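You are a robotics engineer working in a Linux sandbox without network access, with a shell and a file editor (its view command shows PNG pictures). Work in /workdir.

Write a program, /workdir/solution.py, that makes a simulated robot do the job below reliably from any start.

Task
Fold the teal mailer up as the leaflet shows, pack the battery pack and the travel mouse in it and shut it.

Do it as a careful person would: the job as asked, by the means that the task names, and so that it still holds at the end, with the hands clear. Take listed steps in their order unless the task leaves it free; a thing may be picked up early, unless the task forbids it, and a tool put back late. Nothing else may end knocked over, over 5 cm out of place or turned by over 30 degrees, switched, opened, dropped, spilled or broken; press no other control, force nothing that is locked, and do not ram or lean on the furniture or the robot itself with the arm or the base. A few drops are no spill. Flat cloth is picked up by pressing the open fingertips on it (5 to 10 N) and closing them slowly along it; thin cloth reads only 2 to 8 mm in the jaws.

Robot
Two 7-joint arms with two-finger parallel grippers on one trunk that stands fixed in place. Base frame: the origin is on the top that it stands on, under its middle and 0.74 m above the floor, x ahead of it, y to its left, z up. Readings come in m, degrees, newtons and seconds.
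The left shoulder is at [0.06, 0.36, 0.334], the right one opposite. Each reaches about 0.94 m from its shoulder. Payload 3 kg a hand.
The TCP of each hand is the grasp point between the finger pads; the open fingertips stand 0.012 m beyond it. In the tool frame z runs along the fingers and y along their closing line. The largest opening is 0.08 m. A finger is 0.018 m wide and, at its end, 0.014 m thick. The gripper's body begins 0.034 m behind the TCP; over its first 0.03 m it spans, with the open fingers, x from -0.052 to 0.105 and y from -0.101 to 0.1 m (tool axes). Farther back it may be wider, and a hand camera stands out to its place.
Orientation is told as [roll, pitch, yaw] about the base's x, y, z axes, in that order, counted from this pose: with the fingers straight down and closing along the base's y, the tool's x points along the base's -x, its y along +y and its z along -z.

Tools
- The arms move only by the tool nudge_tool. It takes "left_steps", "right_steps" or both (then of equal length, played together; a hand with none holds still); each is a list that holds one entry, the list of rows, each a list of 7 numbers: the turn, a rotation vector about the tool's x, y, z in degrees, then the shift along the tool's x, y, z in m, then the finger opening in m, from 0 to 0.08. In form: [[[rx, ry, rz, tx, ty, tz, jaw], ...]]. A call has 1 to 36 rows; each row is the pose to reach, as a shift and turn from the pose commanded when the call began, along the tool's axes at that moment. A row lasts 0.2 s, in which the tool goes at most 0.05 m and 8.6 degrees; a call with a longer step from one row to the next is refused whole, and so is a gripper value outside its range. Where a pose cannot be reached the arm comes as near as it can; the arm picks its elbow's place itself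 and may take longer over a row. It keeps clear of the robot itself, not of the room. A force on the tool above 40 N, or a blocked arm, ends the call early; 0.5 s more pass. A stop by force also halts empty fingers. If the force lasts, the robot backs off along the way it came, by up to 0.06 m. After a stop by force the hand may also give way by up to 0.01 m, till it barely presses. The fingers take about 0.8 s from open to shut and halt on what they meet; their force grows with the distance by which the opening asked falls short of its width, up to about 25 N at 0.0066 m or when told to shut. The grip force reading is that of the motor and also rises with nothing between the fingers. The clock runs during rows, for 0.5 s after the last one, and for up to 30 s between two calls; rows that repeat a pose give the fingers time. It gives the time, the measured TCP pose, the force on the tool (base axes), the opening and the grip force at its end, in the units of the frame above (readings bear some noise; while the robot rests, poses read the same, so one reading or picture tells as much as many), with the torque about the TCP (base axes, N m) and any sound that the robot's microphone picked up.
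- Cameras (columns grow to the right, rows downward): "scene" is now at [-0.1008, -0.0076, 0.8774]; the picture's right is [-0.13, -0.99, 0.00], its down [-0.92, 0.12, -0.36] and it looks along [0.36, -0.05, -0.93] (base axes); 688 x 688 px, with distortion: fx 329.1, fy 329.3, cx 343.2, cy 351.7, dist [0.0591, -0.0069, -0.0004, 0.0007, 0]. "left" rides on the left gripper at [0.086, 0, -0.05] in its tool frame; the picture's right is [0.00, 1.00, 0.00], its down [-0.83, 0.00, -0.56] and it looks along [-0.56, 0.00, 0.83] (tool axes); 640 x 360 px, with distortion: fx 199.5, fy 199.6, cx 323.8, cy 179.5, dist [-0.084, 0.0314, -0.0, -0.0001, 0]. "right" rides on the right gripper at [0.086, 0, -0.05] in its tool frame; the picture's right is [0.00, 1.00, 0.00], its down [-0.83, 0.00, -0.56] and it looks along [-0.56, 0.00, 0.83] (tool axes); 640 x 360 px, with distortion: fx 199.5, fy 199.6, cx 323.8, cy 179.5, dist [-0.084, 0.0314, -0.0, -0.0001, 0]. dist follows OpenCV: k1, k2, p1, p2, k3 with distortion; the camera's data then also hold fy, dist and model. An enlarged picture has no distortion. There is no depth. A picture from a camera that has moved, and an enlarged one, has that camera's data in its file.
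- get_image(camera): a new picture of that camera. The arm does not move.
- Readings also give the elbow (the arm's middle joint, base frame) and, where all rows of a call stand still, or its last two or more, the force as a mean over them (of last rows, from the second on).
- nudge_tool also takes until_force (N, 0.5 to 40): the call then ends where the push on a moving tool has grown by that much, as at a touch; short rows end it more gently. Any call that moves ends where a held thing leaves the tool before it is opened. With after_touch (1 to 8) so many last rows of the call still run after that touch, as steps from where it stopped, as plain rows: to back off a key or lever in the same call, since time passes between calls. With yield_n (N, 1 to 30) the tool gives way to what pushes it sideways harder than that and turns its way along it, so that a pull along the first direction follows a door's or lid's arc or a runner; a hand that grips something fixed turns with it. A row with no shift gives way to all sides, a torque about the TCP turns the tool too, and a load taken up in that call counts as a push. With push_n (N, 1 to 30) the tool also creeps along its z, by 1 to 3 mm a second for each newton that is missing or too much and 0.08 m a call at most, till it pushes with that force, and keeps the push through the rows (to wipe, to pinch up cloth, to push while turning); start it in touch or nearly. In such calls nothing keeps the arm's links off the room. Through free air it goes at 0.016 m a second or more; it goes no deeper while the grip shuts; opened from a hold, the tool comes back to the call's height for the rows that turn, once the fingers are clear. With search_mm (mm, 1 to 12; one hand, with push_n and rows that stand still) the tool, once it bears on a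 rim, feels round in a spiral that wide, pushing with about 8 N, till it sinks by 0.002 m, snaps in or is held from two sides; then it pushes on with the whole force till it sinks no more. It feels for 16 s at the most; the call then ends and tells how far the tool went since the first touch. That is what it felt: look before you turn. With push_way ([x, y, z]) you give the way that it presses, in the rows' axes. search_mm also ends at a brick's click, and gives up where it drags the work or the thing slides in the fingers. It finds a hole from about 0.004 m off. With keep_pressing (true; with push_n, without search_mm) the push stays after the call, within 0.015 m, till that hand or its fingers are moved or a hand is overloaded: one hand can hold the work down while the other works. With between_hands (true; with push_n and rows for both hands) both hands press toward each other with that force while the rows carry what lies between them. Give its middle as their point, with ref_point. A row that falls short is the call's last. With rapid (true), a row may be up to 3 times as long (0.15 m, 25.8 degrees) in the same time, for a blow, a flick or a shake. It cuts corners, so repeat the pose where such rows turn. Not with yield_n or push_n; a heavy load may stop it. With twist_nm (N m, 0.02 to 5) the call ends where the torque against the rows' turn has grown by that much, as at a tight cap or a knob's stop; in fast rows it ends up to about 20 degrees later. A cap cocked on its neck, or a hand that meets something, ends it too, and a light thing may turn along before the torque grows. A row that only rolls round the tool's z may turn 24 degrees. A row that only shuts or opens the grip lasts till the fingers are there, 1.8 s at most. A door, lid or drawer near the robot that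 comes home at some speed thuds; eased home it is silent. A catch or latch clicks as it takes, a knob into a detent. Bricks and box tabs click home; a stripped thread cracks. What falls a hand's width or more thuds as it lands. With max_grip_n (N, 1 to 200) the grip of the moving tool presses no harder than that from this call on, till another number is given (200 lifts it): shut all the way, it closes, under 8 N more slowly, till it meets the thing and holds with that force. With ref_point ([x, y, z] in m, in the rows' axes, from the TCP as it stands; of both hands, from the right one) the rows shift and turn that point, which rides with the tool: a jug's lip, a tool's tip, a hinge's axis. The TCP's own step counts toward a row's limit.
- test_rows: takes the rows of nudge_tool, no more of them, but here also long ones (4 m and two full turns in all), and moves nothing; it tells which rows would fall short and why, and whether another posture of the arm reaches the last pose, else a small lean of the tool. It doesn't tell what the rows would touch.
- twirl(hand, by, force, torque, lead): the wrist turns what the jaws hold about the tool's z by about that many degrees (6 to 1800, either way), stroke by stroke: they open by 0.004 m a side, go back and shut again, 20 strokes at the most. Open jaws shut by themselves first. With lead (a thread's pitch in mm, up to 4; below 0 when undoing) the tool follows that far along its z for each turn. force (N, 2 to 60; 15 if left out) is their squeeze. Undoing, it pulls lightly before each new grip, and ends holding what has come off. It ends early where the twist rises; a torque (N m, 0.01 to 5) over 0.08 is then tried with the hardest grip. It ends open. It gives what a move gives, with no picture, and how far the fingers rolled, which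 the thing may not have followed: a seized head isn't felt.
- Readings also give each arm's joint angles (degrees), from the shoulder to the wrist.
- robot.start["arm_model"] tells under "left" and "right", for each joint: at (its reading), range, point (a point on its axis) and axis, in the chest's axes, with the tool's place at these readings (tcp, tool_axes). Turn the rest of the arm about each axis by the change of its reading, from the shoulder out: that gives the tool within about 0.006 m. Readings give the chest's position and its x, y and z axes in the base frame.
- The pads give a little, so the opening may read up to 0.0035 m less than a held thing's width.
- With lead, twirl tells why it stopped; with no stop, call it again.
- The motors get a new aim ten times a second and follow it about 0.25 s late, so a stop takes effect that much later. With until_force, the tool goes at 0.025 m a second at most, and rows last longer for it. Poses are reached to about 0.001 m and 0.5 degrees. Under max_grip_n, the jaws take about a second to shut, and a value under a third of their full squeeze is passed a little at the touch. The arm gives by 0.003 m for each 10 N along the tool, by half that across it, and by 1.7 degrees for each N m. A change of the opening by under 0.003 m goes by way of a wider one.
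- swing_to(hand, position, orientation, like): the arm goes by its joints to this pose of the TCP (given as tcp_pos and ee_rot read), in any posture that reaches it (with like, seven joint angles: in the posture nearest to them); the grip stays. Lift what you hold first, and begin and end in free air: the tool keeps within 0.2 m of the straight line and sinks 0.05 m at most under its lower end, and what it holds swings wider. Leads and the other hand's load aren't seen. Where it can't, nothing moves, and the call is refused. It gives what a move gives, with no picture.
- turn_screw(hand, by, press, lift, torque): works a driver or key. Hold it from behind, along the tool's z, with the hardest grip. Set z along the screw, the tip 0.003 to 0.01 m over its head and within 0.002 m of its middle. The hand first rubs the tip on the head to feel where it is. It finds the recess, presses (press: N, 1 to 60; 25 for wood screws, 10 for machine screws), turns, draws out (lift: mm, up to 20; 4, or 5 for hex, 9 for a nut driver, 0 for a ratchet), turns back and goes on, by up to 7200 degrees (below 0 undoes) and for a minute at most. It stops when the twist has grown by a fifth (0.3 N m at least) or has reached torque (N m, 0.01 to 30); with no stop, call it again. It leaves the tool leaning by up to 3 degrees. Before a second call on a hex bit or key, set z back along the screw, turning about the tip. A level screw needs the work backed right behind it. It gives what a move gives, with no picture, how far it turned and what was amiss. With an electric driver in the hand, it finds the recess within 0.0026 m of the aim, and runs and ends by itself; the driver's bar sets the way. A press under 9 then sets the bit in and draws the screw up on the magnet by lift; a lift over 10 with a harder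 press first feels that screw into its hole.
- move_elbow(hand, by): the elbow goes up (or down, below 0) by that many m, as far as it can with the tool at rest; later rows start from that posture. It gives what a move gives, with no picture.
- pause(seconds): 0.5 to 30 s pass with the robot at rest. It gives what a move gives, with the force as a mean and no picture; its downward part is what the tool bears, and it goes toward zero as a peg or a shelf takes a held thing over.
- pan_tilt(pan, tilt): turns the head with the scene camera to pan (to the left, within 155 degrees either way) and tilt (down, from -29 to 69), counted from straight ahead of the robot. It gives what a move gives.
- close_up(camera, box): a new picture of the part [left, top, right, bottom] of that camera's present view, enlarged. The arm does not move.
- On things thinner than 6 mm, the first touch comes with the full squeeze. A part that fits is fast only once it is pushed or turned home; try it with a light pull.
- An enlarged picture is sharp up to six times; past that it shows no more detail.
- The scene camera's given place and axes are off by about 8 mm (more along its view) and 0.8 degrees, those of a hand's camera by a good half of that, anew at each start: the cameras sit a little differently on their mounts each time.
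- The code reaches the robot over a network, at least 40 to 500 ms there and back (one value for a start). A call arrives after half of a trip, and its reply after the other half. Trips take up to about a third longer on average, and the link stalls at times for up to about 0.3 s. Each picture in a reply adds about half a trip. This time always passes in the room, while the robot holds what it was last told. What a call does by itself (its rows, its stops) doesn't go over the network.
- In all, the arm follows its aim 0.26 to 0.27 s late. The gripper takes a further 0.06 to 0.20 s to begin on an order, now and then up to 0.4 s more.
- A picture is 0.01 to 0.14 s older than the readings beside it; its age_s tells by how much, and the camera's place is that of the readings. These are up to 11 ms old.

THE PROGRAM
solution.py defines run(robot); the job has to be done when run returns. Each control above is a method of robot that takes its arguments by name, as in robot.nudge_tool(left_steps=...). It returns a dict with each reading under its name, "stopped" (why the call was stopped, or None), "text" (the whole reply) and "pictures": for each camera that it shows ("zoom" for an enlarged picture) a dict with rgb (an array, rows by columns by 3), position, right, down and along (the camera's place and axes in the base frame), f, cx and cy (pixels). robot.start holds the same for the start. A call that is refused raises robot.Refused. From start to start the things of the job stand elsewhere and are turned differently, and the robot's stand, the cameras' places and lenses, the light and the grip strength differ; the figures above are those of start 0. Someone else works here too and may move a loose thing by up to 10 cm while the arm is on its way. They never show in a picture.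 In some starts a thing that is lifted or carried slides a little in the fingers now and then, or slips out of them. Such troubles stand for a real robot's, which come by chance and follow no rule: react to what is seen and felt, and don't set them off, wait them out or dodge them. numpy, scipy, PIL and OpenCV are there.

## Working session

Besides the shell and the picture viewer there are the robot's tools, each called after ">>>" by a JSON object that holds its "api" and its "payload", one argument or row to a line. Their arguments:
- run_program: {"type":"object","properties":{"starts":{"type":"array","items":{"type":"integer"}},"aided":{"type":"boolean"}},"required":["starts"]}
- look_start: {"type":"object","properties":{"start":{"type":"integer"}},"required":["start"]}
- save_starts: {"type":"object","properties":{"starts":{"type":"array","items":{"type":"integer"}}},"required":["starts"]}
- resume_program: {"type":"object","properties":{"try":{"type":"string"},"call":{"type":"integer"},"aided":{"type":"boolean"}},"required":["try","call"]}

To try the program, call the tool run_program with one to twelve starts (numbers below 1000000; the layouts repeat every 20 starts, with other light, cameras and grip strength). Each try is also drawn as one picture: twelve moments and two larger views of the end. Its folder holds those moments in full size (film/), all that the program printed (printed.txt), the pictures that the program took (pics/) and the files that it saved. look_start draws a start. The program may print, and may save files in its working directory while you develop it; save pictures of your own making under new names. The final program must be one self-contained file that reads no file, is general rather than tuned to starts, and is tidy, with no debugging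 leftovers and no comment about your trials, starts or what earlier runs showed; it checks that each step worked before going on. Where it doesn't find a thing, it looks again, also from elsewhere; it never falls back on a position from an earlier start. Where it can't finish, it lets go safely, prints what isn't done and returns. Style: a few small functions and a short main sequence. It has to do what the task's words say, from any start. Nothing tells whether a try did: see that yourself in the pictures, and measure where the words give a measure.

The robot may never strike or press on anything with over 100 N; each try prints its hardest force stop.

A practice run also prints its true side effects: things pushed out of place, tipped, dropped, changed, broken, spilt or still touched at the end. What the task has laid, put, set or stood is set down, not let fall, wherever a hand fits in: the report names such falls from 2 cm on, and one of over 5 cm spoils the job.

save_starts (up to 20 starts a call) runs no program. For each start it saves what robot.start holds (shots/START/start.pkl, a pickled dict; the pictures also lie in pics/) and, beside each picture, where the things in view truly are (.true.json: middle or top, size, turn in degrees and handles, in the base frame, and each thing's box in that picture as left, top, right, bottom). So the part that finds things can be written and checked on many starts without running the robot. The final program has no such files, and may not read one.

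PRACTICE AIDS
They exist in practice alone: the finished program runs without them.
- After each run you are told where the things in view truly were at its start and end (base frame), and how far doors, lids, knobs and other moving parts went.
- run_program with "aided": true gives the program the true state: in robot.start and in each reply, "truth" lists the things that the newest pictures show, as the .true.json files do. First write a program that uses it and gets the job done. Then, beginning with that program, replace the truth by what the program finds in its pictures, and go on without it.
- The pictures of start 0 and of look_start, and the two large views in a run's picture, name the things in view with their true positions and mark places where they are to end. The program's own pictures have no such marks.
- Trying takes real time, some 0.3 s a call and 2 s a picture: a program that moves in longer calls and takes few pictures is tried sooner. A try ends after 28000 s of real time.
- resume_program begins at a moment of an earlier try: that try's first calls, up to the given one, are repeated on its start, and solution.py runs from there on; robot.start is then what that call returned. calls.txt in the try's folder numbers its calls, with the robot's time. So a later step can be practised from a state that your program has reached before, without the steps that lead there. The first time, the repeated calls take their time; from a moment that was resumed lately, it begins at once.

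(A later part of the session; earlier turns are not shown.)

View /workdir/pics/m0.png

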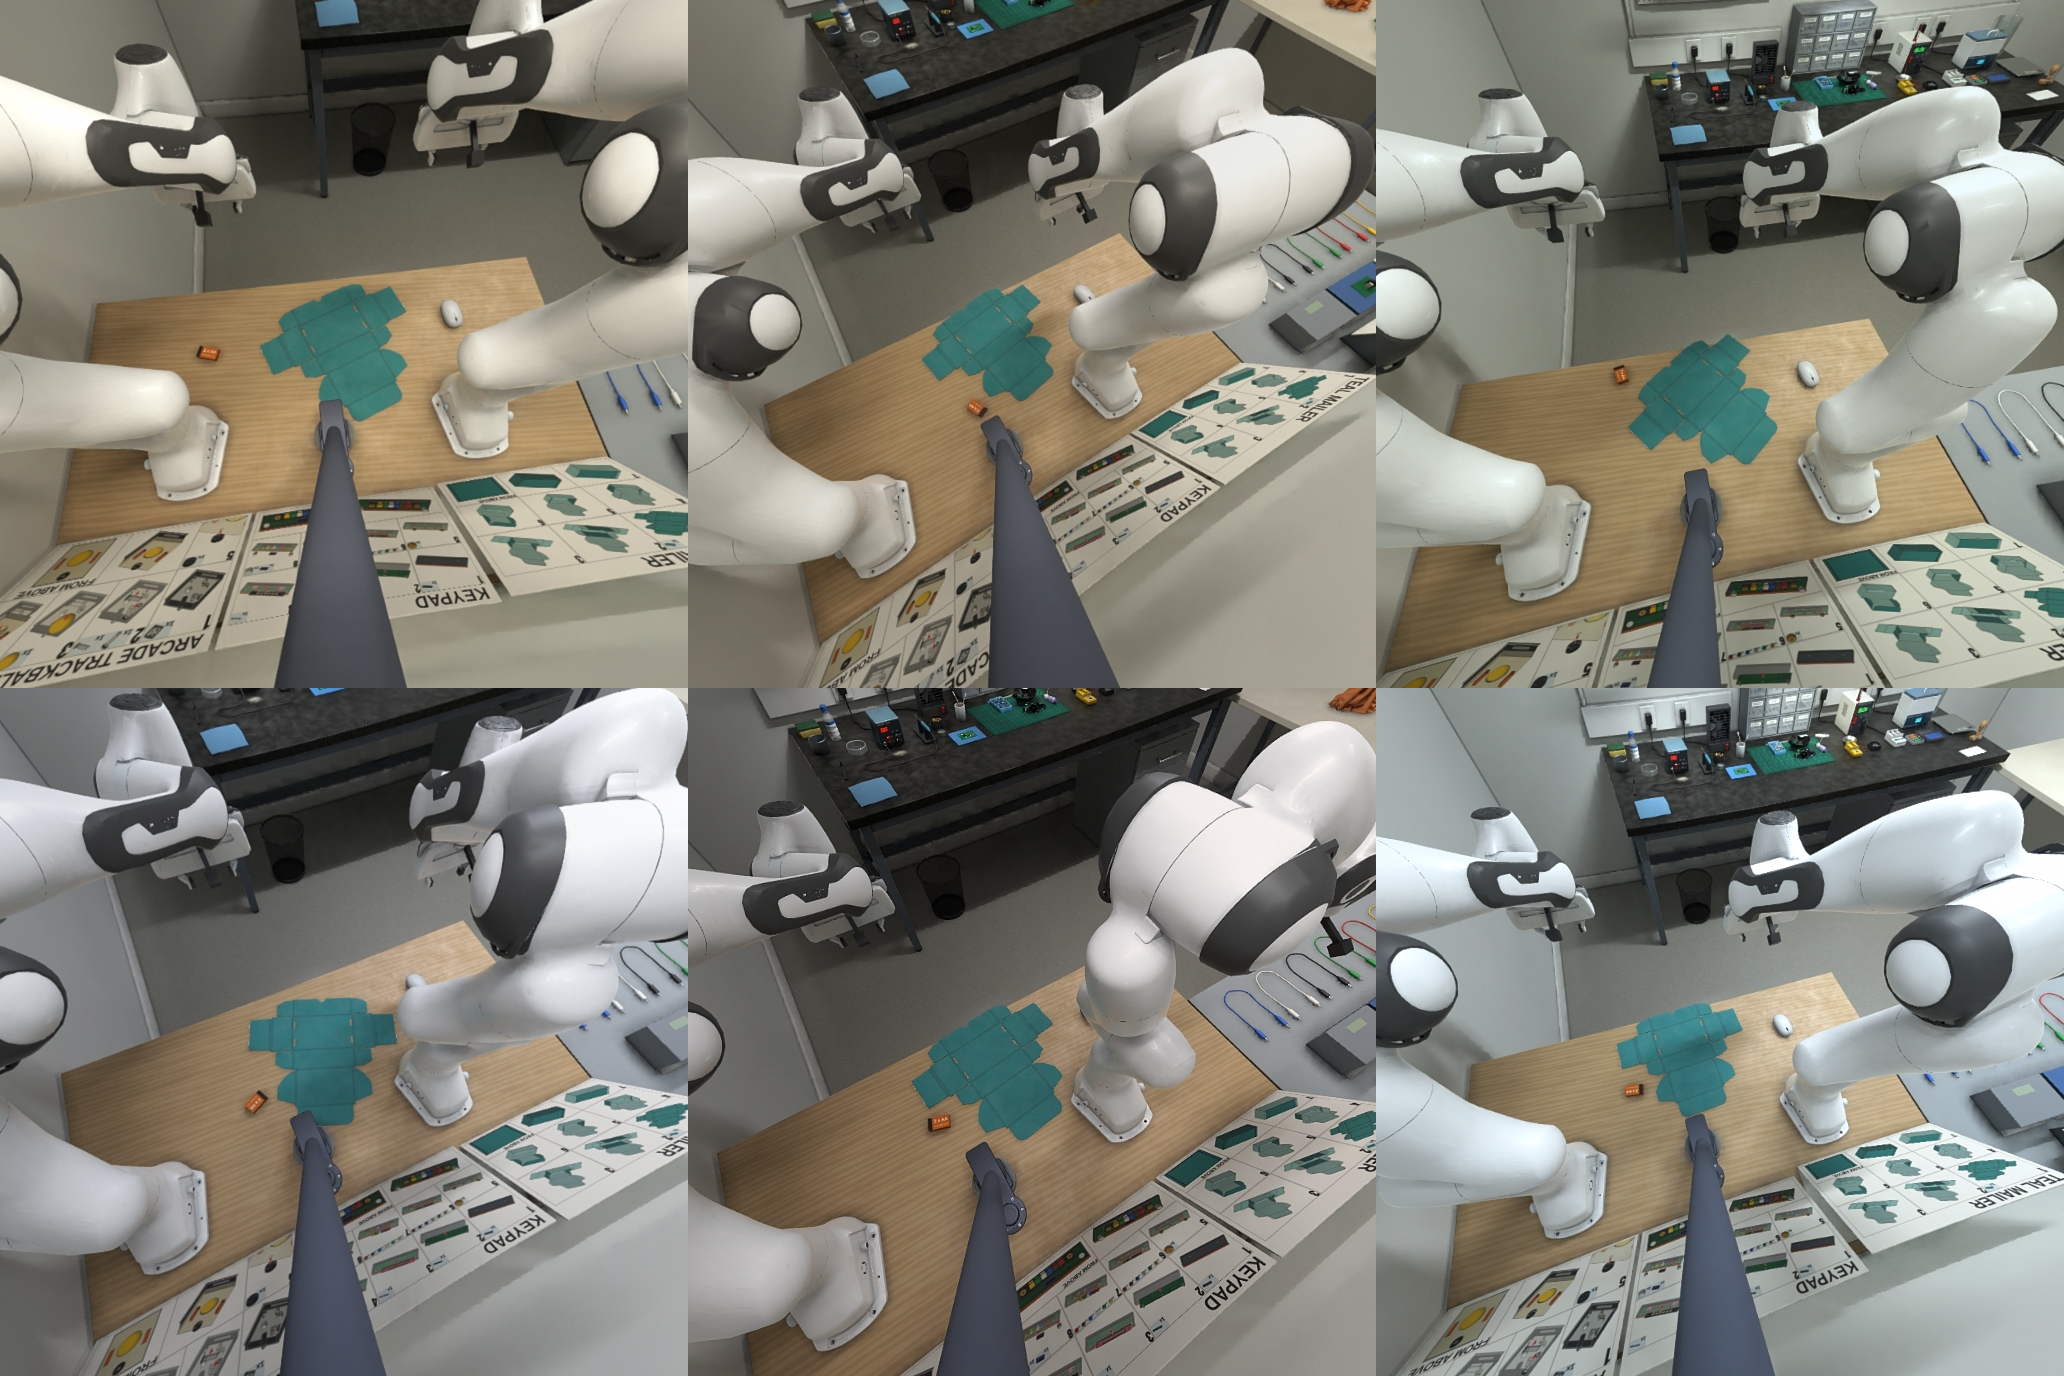

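View /workdir/pics/m1.png

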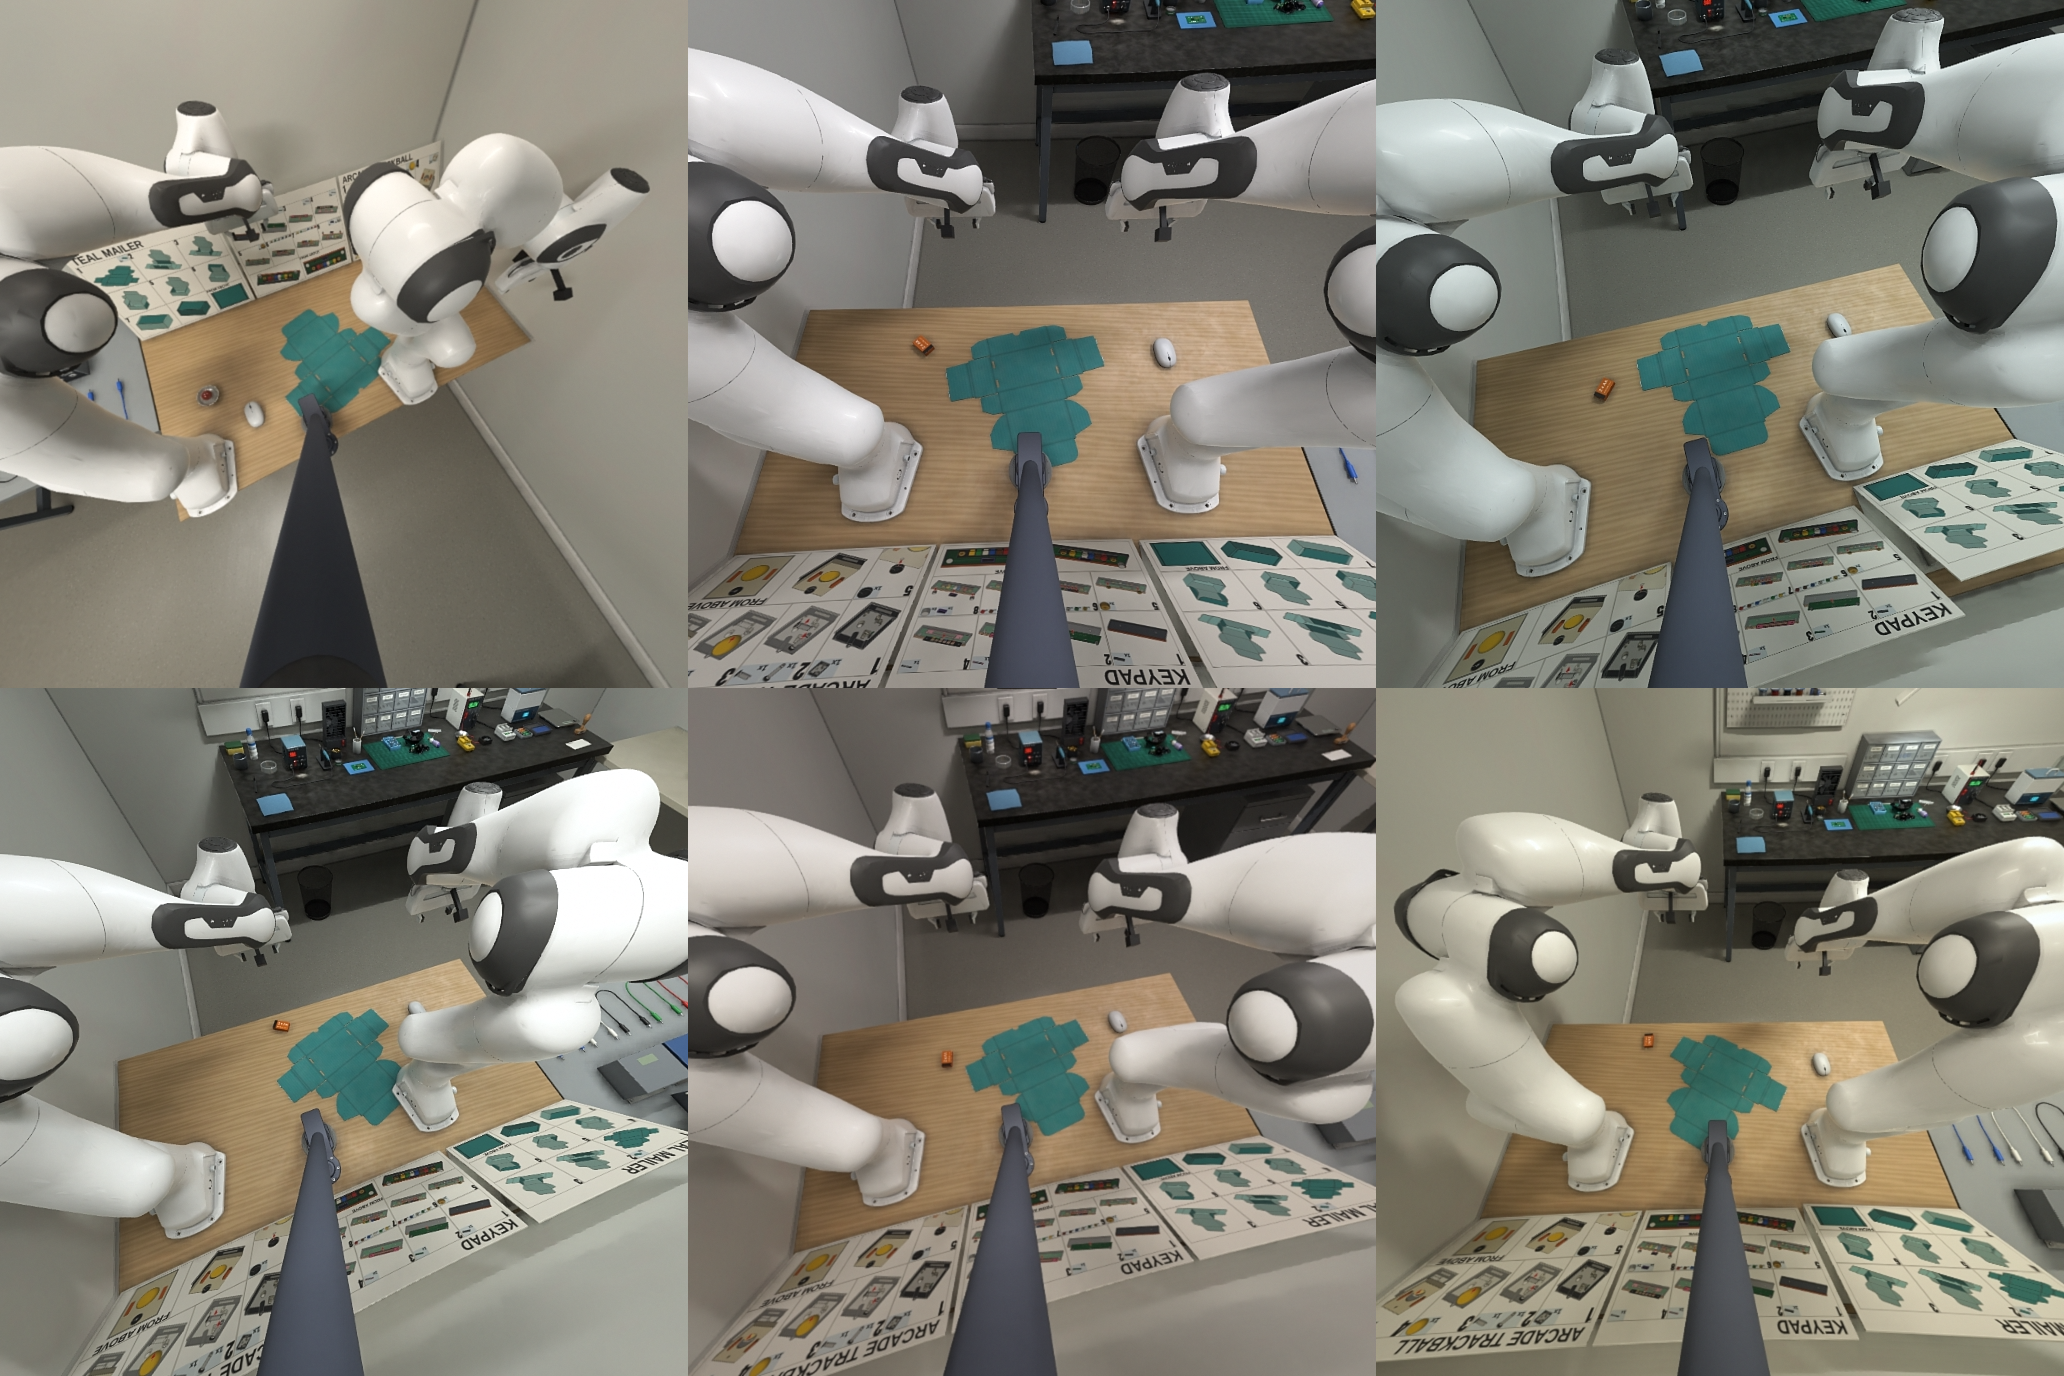

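View /workdir/pics/m2.png

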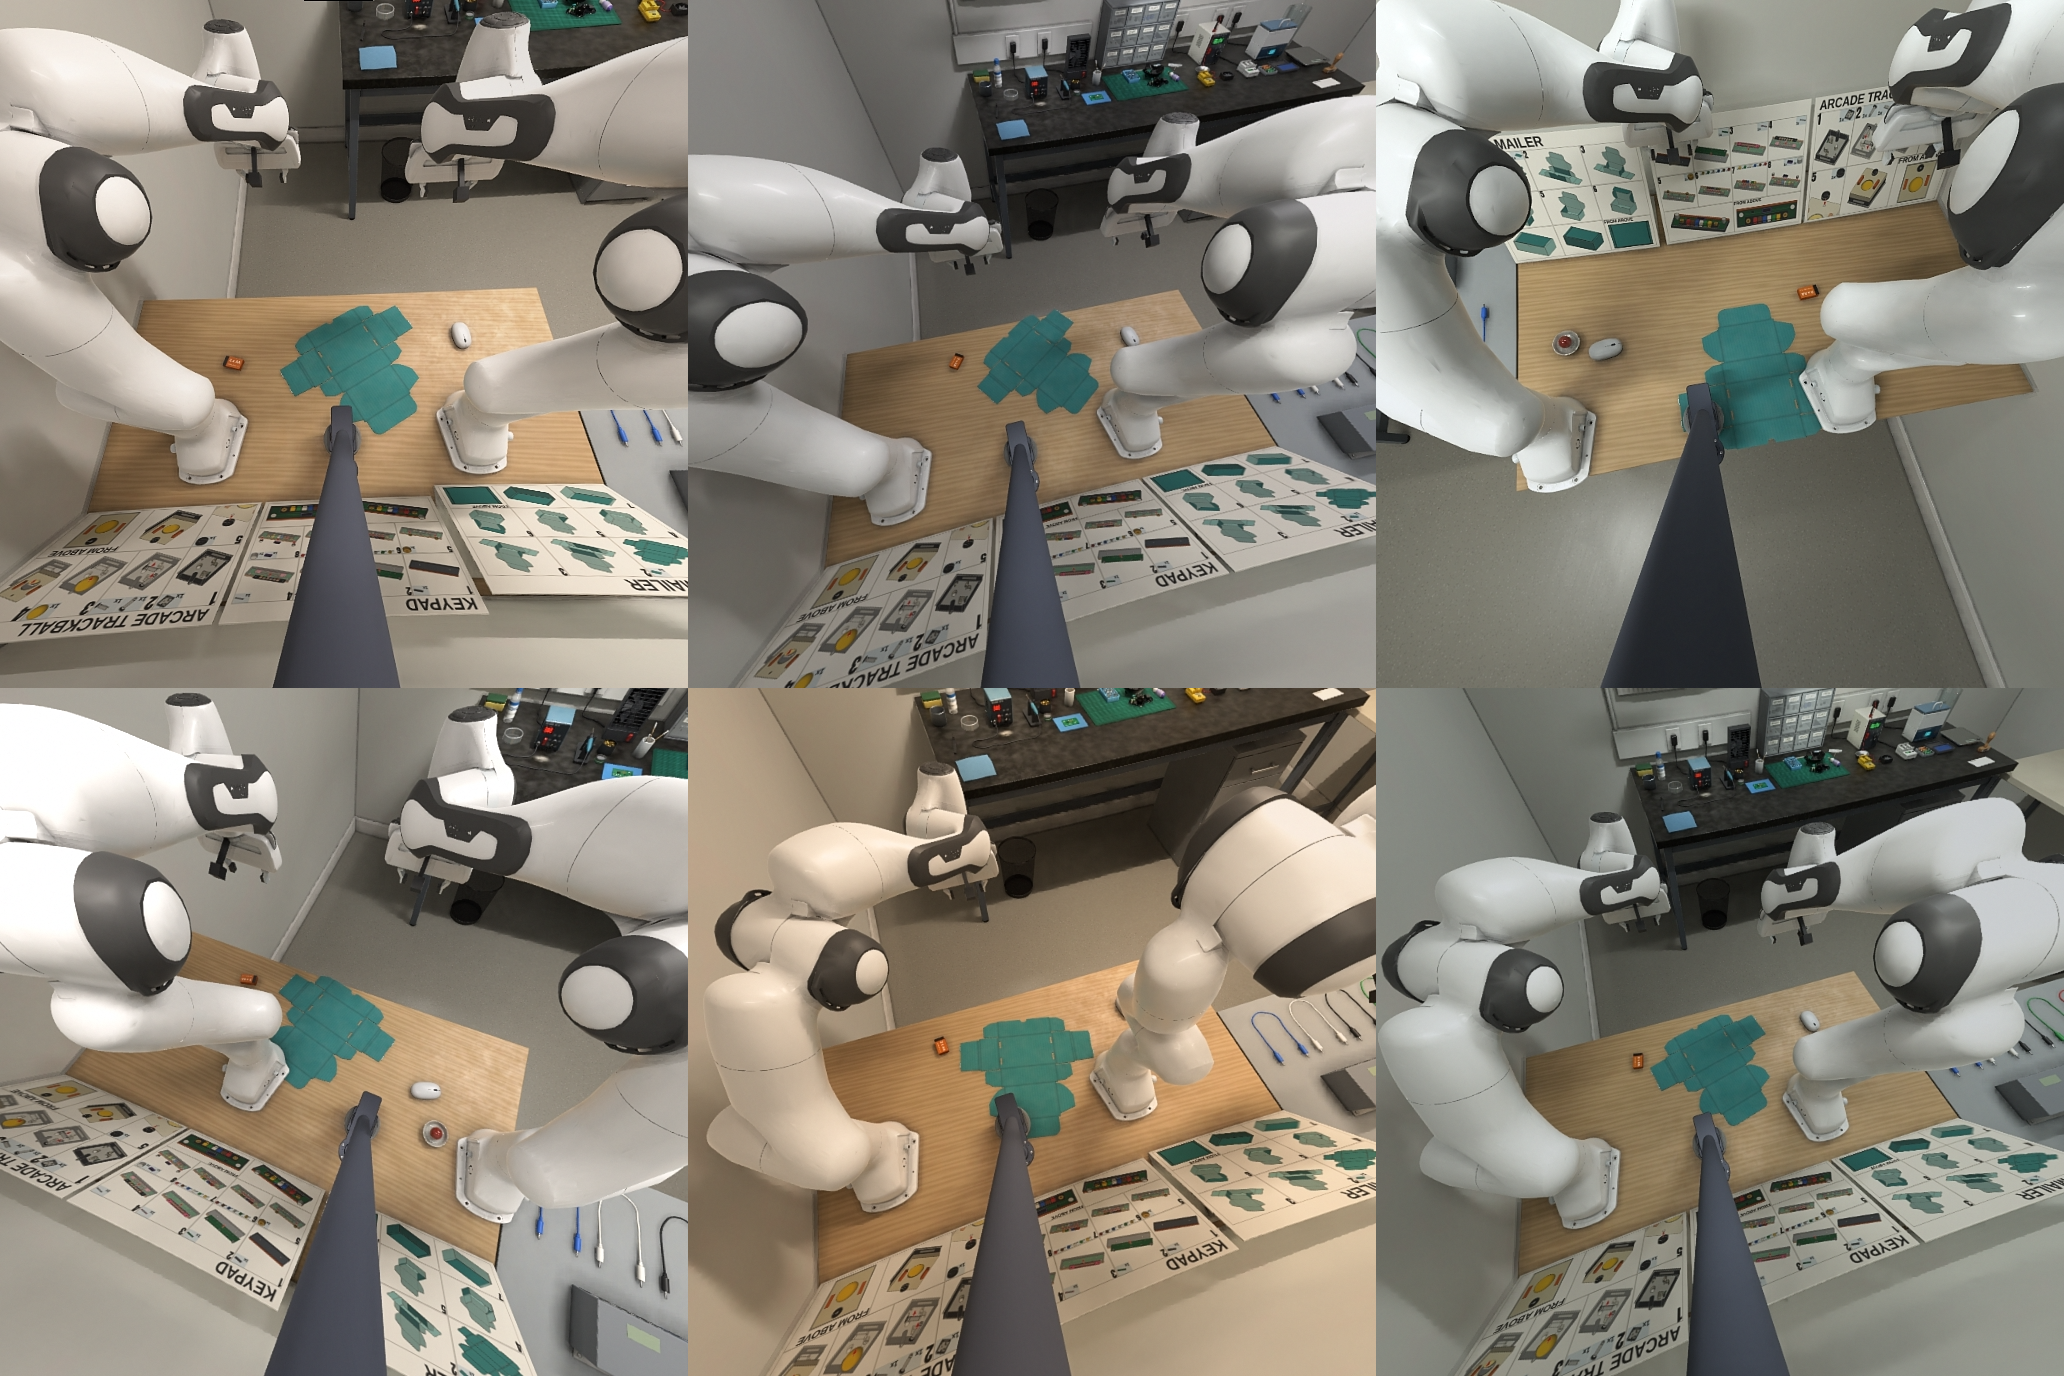

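```bash
cd /workdir; cat > solution.py <<'E'
import numpy as np, pickle
from PIL import Image
def run(robot):
    def sv(r,n):
        for k,p in r['pictures'].items():
            Image.fromarray(p['rgb']).save(f'{n}_{k}.png')
    r=robot.close_up(camera='scene',box=[290,290,460,460]); print(r['text']); sv(r,'blank')
    r=robot.pan_tilt(pan=-130,tilt=55); print(r['text']); sv(r,'pt')
    r=robot.get_image(camera='scene'); sv(r,'pt2')
    r=robot.close_up(camera='scene',box=[200,200,488,488]); sv(r,'leaf')
    print(robot.start.get('truth'))
E
```

```text
(no output)
```

>>> {"api": "run_program", "payload": {
  "starts": [0],
  "aided": true
}}

```text
start 0: the program ran to its end; ended at 5 s after 4 calls; force stops 0; side effects: none; picture: runs/002_start0/film.png
truly, at the start (base frame, m): teal mailer middle [0.306, -0.037, 0.002], turned 110.0 degrees; battery pack middle [0.272, 0.32, 0.008], turned -108.0 degrees; teal mailer inside top [0.302, -0.038, 0.003], turned 110.0 degrees; travel mouse middle [0.305, -0.38, 0.013], turned 96.0 degrees; teal mailer right front ear middle [0.346, 0.095, 0.002], turned to -0.0 degrees (shut 90.0, open 0.0); teal mailer front wall middle [0.384, -0.009, 0.002], turned to 0.0 degrees (shut 90.0, open 0.0); teal mailer left inner wall middle [0.369, -0.212, 0.002], turned to 0.0 degrees (shut 90.0, open 0.0); teal mailer right wall top middle [0.254, 0.107, 0.002], turned to 0.0 degrees (shut 90.0, open 0.0); teal mailer right inner wall middle [0.243, 0.138, 0.002], turned to 0.0 degrees (shut 90.0, open 0.0); teal mailer right outer wall middle [0.265, 0.076, 0.002], turned to -0.0 degrees (shut 90.0, open 0.0); teal mailer left wall top middle [0.358, -0.181, 0.002], turned to 0.0 degrees (shut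 90.0, open 0.0); teal mailer left front ear middle [0.421, -0.114, 0.002], turned to -0.0 degrees (shut 90.0, open 0.0); teal mailer left outer wall middle [0.347, -0.15, 0.002], turned to -0.0 degrees (shut 90.0, open 0.0)
truly, at the end (base frame, m): teal mailer middle [0.306, -0.037, 0.002], turned 110.0 degrees; travel mouse middle [0.305, -0.38, 0.013], turned 96.0 degrees; teal mailer right front ear middle [0.346, 0.095, 0.002], turned to -0.0 degrees (shut 90.0, open 0.0); teal mailer front wall middle [0.384, -0.009, 0.002], turned to 0.0 degrees (shut 90.0, open 0.0); teal mailer left inner wall middle [0.369, -0.212, 0.002], turned to 0.0 degrees (shut 90.0, open 0.0); teal mailer left wall top middle [0.358, -0.181, 0.002], turned to 0.0 degrees (shut 90.0, open 0.0); teal mailer left front ear middle [0.421, -0.114, 0.002], turned to -0.0 degrees (shut 90.0, open 0.0); teal mailer left outer wall middle [0.347, -0.15, 0.002], turned to -0.0 degrees (shut 90.0, open 0.0)
truly, parts that move: teal mailer right front ear turns from 90 (shut) to 0 (open) degrees: -0 at the start, -0 to -0 on the way, -0 at the end; teal mailer front wall turns from 90 (shut) to 0 (open) degrees: 0 at the start, 0 to 0 on the way, 0 at the end; teal mailer left inner wall turns from 90 (shut) to 0 (open) degrees: 0 at the start, 0 to 0 on the way, 0 at the end; teal mailer right wall top turns from 90 (shut) to 0 (open) degrees: 0 at the start, 0 to 0 on the way, 0 at the end; teal mailer right inner wall turns from 90 (shut) to 0 (open) degrees: 0 at the start, 0 to 0 on the way, 0 at the end; teal mailer right outer wall turns from 90 (shut) to 0 (open) degrees: -0 at the start, -0 to -0 on the way, -0 at the end; teal mailer left wall top turns from 90 (shut) to 0 (open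) degrees: 0 at the start, 0 to 0 on the way, 0 at the end; teal mailer left front ear turns from 90 (shut) to 0 (open) degrees: -0 at the start, -0 to -0 on the way, -0 at the end
0001, 0.3339]
chest axes: [[1.0, 0.0, 0.0], [0.0, 1.0, 0.0], [0.0, 0.0, 1.0]]
head pan, tilt: [-129.9, 55.0]
[{'name': 'teal mailer', 'centre': [0.306, -0.037, 0.002], 'size': [0.181, 0.108, 0.003], 'yaw': 110.0, 'tilt': 0, 'foot_top_z': [0.0, 0.003]}, {'name': 'battery pack', 'centre': [0.272, 0.32, 0.008], 'size': [0.054, 0.032, 0.016], 'yaw': -108.0, 'tilt': 0, 'foot_top_z': [0.0, 0.016]}, {'name': 'teal mailer inside', 'top': [0.302, -0.038, 0.003], 'size': [0.137, 0.081], 'yaw': 110.0}, {'name': 'travel mouse', 'centre': [0.305, -0.38, 0.013], 'size': [0.052, 0.087, 0.026], 'yaw': 96.0, 'tilt': 0, 'foot_top_z': [0.0, 0.026]}, {'name': 'teal mailer right front ear', 'centre': [0.346, 0.095, 0.002], 'handles': [[0.336, 0.111, 0.002]], 'moves': 'turns', 'axis': [0.94, 0.34, 0.0], 'pivot': [0.356, 0.074, 0.002], 'now': -0.0, 'shut_open': [90.0, 0.0]}, {'name': 'teal mailer front wall', 'centre': [0.384, -0.009, 0.002], 'moves': 'turns', 'axis': [0.34, -0.94, 0.0], 'pivot': [0.357, -0.019, 0.002], 'now': 0.0, 'shut_open': [90.0, 0.0]}, {'name': 'teal mailer left inner wall', 'centre': [0.369, -0.212, 0.002], 'handles': [[0.376, -0.232, 0.002]], 'moves': 'turns', 'axis': [-0.94, -0.34, 0.0], 'pivot': [0.359, -0.184, 0.002], 'now': 0.0, 'shut_open': [90.0, 0.0]}, {'name': 'teal mailer right wall top', 'centre': [0.254, 0.107, 0.002], 'moves': 'turns', 'axis': [0.94, 0.34, 0.0], 'pivot': [0.255, 0.104, 0.002], 'now': 0.0, 'shut_open': [90.0, 0.0]}, {'name': 'teal mailer right inner wall', 'centre': [0.243, 0.138, 0.002], 'handles': [[0.236, 0.158, 0.002]], 'moves': 'turns', 'axis': [0.94, 0.34, 0.0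], 'pivot': [0.253, 0.11, 0.002], 'now': 0.0, 'shut_open': [90.0, 0.0]}, {'name': 'teal mailer right outer wall', 'centre': [0.265, 0.076, 0.002], 'moves': 'turns', 'axis': [0.94, 0.34, 0.0], 'pivot': [0.275, 0.048, 0.002], 'now': -0.0, 'shut_open': [90.0, 0.0]}, {'name': 'teal mailer left wall top', 'centre': [0.358, -0.181, 0.002], 'moves': 'turns', 'axis': [-0.94, -0.34, 0.0], 'pivot': [0.357, -0.178, 0.002], 'now': 0.0, 'shut_open': [90.0, 0.0]}, {'name': 'teal mailer left front ear', 'centre': [0.421, -0.114, 0.002], 'handles': [[0.424, -0.132, 0.002]], 'moves': 'turns', 'axis': [-0.94, -0.34, 0.0], 'pivot': [0.415, -0.091, 0.002], 'now': -0.0, 'shut_open': [90.0, 0.0]}, {'name': 'teal mailer left outer wall', 'centre': [0.347, -0.15, 0.002], 'moves': 'turns', 'axis': [-0.94, -0.34, 0.0], 'pivot': [0.337, -0.122, 0.002], 'now': -0.0, 'shut_open': [90.0, 0.0]}]
```

```bash
cd /workdir; ls -R runs/002_start0; cat runs/002_start0/calls.txt
```

```text
runs/002_start0:
blank_zoom.png
calls.txt
film
film.png
leaf_zoom.png
pics
printed.txt
pt2_scene.png
solution.py

runs/002_start0/film:
00_0s.png
01_0s.png
02_0s.png
03_4s.png
04_4s.png
05_4s.png
06_4s.png
07_4s.png
08_4s.png
09_5s.png
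10_5s.png
11_5s.png

runs/002_start0/pics:
000_left.json
000_left.png
000_right.json
000_right.png
000_scene.json
000_scene.png
001_zoom.json
001_zoom.png
003_scene.json
003_scene.png
004_zoom.json
004_zoom.png
1 0.2 s close_up
2 3.6 s pan_tilt
3 3.9 s get_image
4 4.8 s close_up
```

View /workdir/runs/002_start0/film.png

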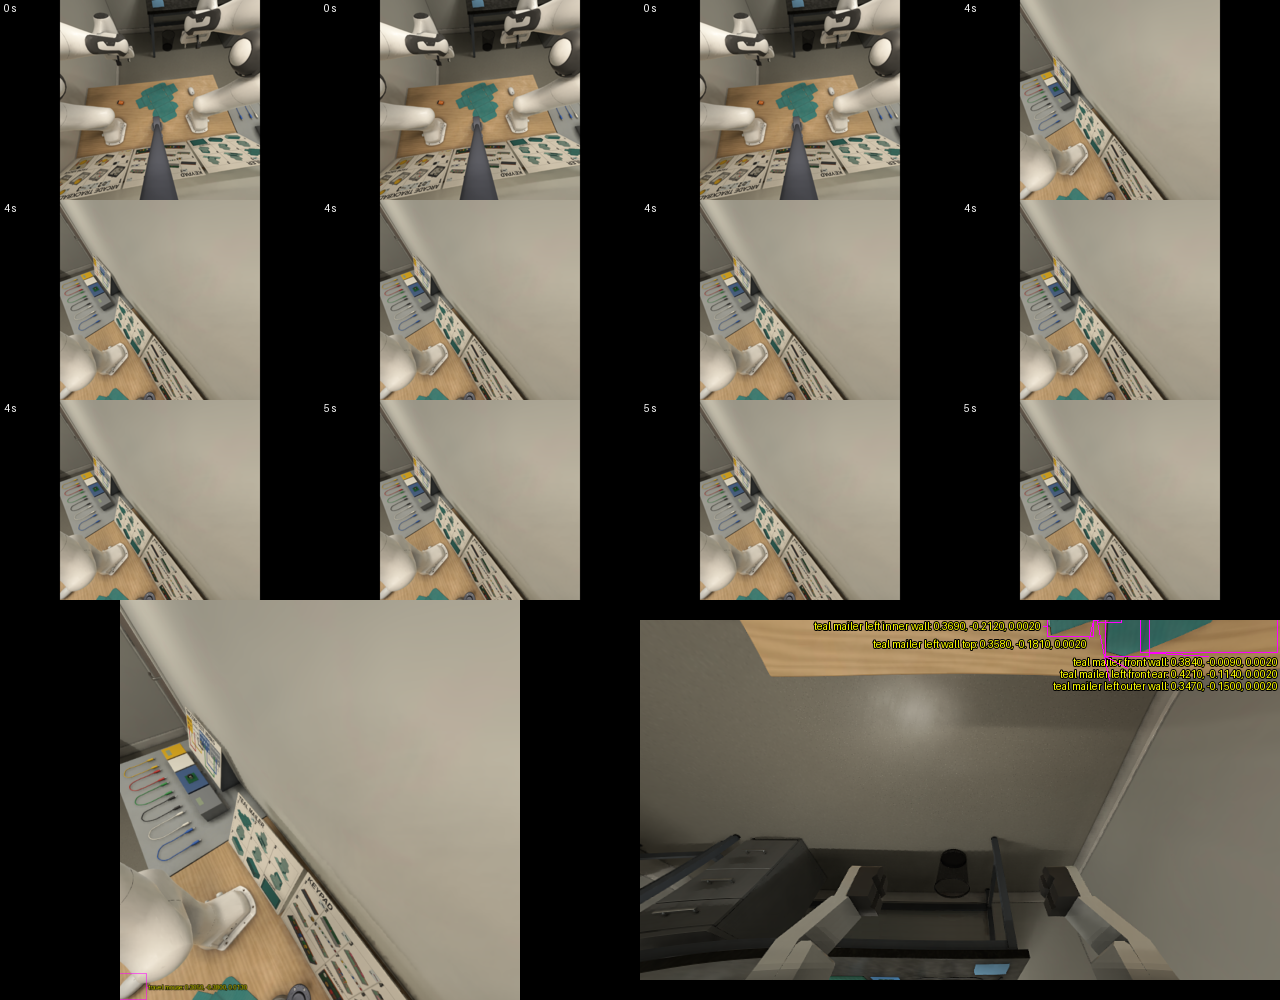

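```bash
cd /workdir; cat > solution.py <<'E'
import numpy as np, pickle
from PIL import Image
def run(robot):
    def sv(r,n):
        for k,p in r['pictures'].items():
            Image.fromarray(p['rgb']).save(f'{n}_{k}.png')
    r=robot.swing_to(hand='left',position=[0.42,0.25,0.30],orientation=[0,-10,0]); print(r['text'])
    r=robot.get_image(camera='left'); sv(r,'l')
    r=robot.close_up(camera='left',box=[160,0,480,240]); sv(r,'l1')
    r=robot.swing_to(hand='left',position=[0.3,0.65,0.35],orientation=[0,0,40]); print(r['text'])
    r=robot.pan_tilt(pan=20,tilt=45); print(r['text']); sv(r,'pt')
    r=robot.get_image(camera='scene'); sv(r,'pt2')
    r=robot.close_up(camera='scene',box=[254,260,434,440]); sv(r,'leaf')
    for t in r.get('truth',[]): print(t)
E
```

```text
(no output)
```

>>> {"api": "run_program", "payload": {
  "starts": [14],
  "aided": true
}}

```text
start 14: the program ran to its end; ended at 9 s after 7 calls; force stops 0; side effects: none; picture: runs/003_start14/film.png
truly, at the start (base frame, m): teal mailer middle [0.029, -0.159, 0.002], turned -91.0 degrees; battery pack middle [0.305, -0.357, 0.008], turned 94.0 degrees; teal mailer inside top [0.033, -0.159, 0.003], turned -91.0 degrees; travel mouse middle [0.238, 0.229, 0.013], turned -172.0 degrees; keypad leaflet middle [0.639, -0.19, 0.133], turned -90.0 degrees; trackball leaflet middle [0.639, -0.62, 0.133], turned -90.0 degrees; mailer leaflet middle [0.642, 0.249, 0.133], turned -92.0 degrees; teal mailer tuck flap middle [0.273, -0.162, 0.002], turned to -0.0 degrees (shut 90.0, open 0.0)
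truly, at the end (base frame, m): teal mailer middle [0.029, -0.159, 0.002], turned -91.0 degrees; battery pack middle [0.305, -0.357, 0.008], turned 94.0 degrees; teal mailer inside top [0.033, -0.159, 0.003], turned -91.0 degrees; travel mouse middle [0.238, 0.229, 0.013], turned -172.0 degrees; trackball leaflet middle [0.639, -0.62, 0.133], turned -90.0 degrees; blue test lead middle [0.309, 0.587, 0.003]; white test lead middle [0.309, 0.719, 0.003]; blue test plug middle [0.408, 0.629, 0.006], turned -90.0 degrees; white test plug middle [0.408, 0.677, 0.006], turned -90.0 degrees; blue test plug middle [0.408, 0.545, 0.006], turned -90.0 degrees; white test plug middle [0.408, 0.761, 0.006], turned -90.0 degrees
truly, parts that move: teal mailer tuck flap turns from 90 (shut) to 0 (open) degrees: -0 at the start, -0 to -0 on the way, -0 at the end
.6596]
chest position: [-0.0001, -0.0, 0.3341]
chest axes: [[1.0, 0.0002, 0.0], [-0.0002, 1.0, 0.0], [0.0, 0.0, 1.0]]
head pan, tilt: [-11.1, 71.5]
time_s: 7.6
left_tcp_pos: [0.2999, 0.6501, 0.3495]
left_ee_rot: [-0.1, 0.0, 40.2]
left_contact_force: [-0.7, -0.2, -0.3]
left_ft_torque: [-0.02, 0.01, -0.04]
left_finger_gap: 0.0802
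left_grip_force: 0.1
left_joint angles: [-42.3, -31.5, -7.3, 146.7, -4.2, 64.7, -6.6]
left_elbow: [-0.0184, 0.3031, 0.6456]
right_tcp_pos: [0.4366, -0.5343, 0.307]
right_ee_rot: [0.0, 0.0, 0.0]
right_contact_force: [-0.1, -1.1, 0.2]
right_ft_torque: [0.0, 0.01, -0.03]
right_finger_gap: 0.0798
right_grip_force: 0.0
right_joint angles: [-25.6, -21.4, 0.7, 145.1, 0.3, 56.3, -25.1]
right_elbow: [0.0232, -0.3401, 0.6596]
chest position: [-0.0001, -0.0, 0.3341]
chest axes: [[1.0, 0.0, 0.0], [0.0, 1.0, 0.0], [0.0, 0.0, 1.0]]
head pan, tilt: [19.9, 45.1]
{'name': 'teal mailer', 'centre': [0.029, -0.159, 0.002], 'size': [0.181, 0.108, 0.003], 'yaw': -91.0, 'tilt': 0, 'foot_top_z': [0.0, 0.003]}
{'name': 'battery pack', 'centre': [0.305, -0.357, 0.008], 'size': [0.054, 0.032, 0.016], 'yaw': 94.0, 'tilt': 0, 'foot_top_z': [0.0, 0.016]}
{'name': 'teal mailer inside', 'top': [0.033, -0.159, 0.003], 'size': [0.137, 0.081], 'yaw': -91.0}
{'name': 'travel mouse', 'centre': [0.238, 0.229, 0.013], 'size': [0.052, 0.087, 0.026], 'yaw': -172.0, 'tilt': 0, 'foot_top_z': [0.0, 0.026]}
{'name': 'trackball leaflet', 'centre': [0.639, -0.62, 0.133], 'size': [0.42, 0.193, 0.265], 'yaw': -90.0, 'tilt': 0, 'foot_top_z': [0.0, 0.265]}
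{'name': 'blue test lead', 'centre': [0.309, 0.587, 0.003], 'corners': [[0.266, 0.619, 0.002], [0.265, 0.554, 0.002], [0.385, 0.545, 0.006], [0.385, 0.629, 0.006]], 'top_z': 0.006}
{'name': 'white test lead', 'centre': [0.309, 0.719, 0.003], 'corners': [[0.262, 0.749, 0.002], [0.26, 0.693, 0.002], [0.385, 0.677, 0.006], [0.385, 0.761, 0.006]], 'top_z': 0.006}
{'name': 'blue test plug', 'centre': [0.408, 0.629, 0.006], 'size': [0.012, 0.012, 0.051], 'yaw': -90.0, 'tilt': 90, 'foot_top_z': [0.0, 0.013]}
{'name': 'white test plug', 'centre': [0.408, 0.677, 0.006], 'size': [0.012, 0.012, 0.051], 'yaw': -90.0, 'tilt': 90, 'foot_top_z': [0.0, 0.013]}
{'name': 'blue test plug', 'centre': [0.408, 0.545, 0.006], 'size': [0.012, 0.012, 0.051], 'yaw': -90.0, 'tilt': 90, 'foot_top_z': [0.0, 0.013]}
{'name': 'white test plug', 'centre': [0.408, 0.761, 0.006], 'size': [0.012, 0.012, 0.051], 'yaw': -90.0, 'tilt': 90, 'foot_top_z': [0.0, 0.013]}
```

View /workdir/runs/002_start0/blank_zoom.png

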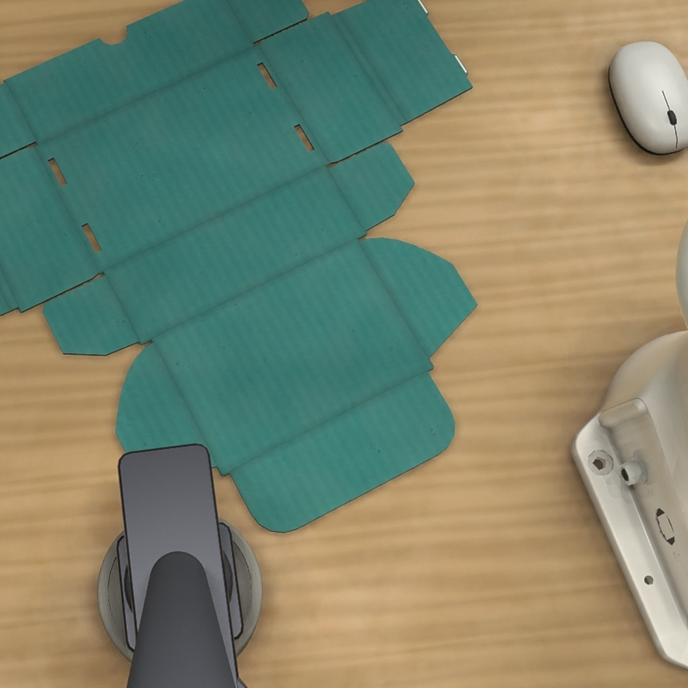

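View /workdir/runs/003_start14/leaf_zoom.png

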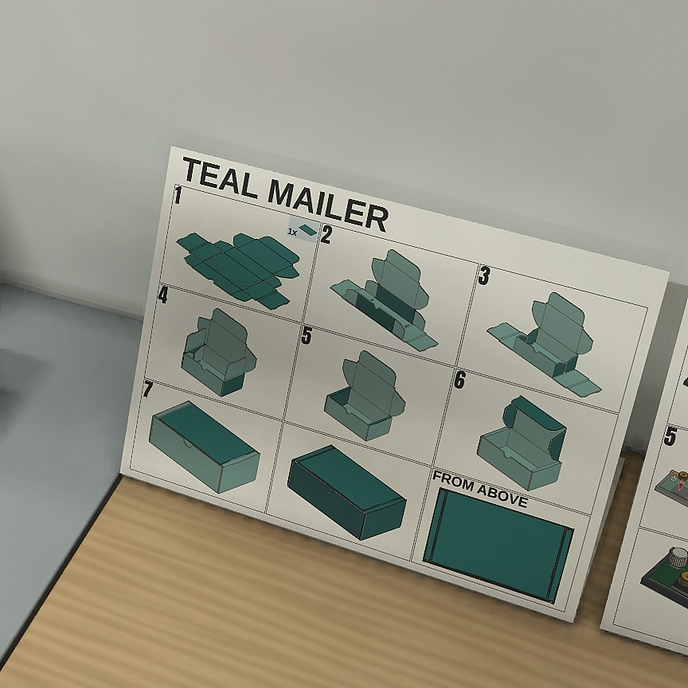

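View /workdir/runs/003_start14/l1_zoom.png

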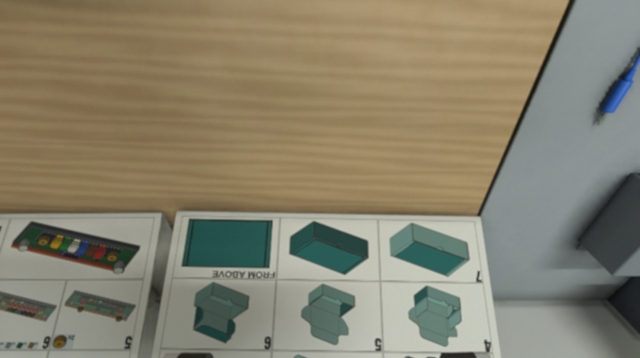

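```bash
cd /workdir; cat > solution.py <<'E'
import numpy as np, pickle
from PIL import Image
def run(robot):
    def sv(r,n):
        for k,p in r['pictures'].items():
            Image.fromarray(p['rgb']).save(f'{n}_{k}.png')
    r=robot.swing_to(hand='left',position=[0.5,0.25,0.25],orientation=[0,-25,0]); 
    r=robot.get_image(camera='left'); sv(r,'l')
    p=r['pictures']['left']
    for i,(x,z) in enumerate([(0.68,0.19),(0.64,0.13)]):
      for j,y in enumerate([0.38,0.25,0.115]):
        d=np.array([x,y,z])-p['position']
        u=p['cx']+p['f']*d@p['right']/(d@p['along']); v=p['cy']+p['f']*d@p['down']/(d@p['along'])
        print(u,v)
        w=75
        r=robot.close_up(camera='left',box=[int(max(0,u-w)),int(max(0,v-w*.56)),int(min(640,u+w)),int(min(360,v+w*.56))]); sv(r,f'l{i}{j}')
E
```

```text
(no output)
```

>>> {"api": "run_program", "payload": {
  "starts": [14]
}}

```text
start 14: the program ran to its end; ended at 6 s after 8 calls; force stops 0; side effects: none; picture: runs/004_start14/film.png
truly, at the start (base frame, m): teal mailer middle [0.029, -0.159, 0.002], turned -91.0 degrees; battery pack middle [0.305, -0.357, 0.008], turned 94.0 degrees; teal mailer inside top [0.033, -0.159, 0.003], turned -91.0 degrees; travel mouse middle [0.238, 0.229, 0.013], turned -172.0 degrees; keypad leaflet middle [0.639, -0.19, 0.133], turned -90.0 degrees; trackball leaflet middle [0.639, -0.62, 0.133], turned -90.0 degrees; mailer leaflet middle [0.642, 0.249, 0.133], turned -92.0 degrees; teal mailer tuck flap middle [0.273, -0.162, 0.002], turned to -0.0 degrees (shut 90.0, open 0.0)
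truly, at the end (base frame, m): teal mailer middle [0.029, -0.159, 0.002], turned -91.0 degrees; battery pack middle [0.305, -0.357, 0.008], turned 94.0 degrees; teal mailer inside top [0.033, -0.159, 0.003], turned -91.0 degrees; travel mouse middle [0.238, 0.229, 0.013], turned -172.0 degrees; mailer leaflet middle [0.642, 0.249, 0.133], turned -92.0 degrees; trackball leaflet middle [0.639, -0.62, 0.133], turned -90.0 degrees; red trackball ball middle [0.272, 0.328, 0.024], turned 1.0 degrees; small white dish middle [0.272, 0.328, 0.01], turned 1.0 degrees; blue test plug middle [0.408, 0.545, 0.006], turned -90.0 degrees
truly, parts that move: teal mailer tuck flap turns from 90 (shut) to 0 (open) degrees: -0 at the start, -0 to -0 on the way, -0 at the end
416.1542086442221 239.36164642800424
322.56030561237475 239.16011212409103
225.0402298197577 238.9501236530927
417.630118856837 187.63309497828521
322.72128646200514 187.34245042225172
223.82645429382717 187.03959931910094
```

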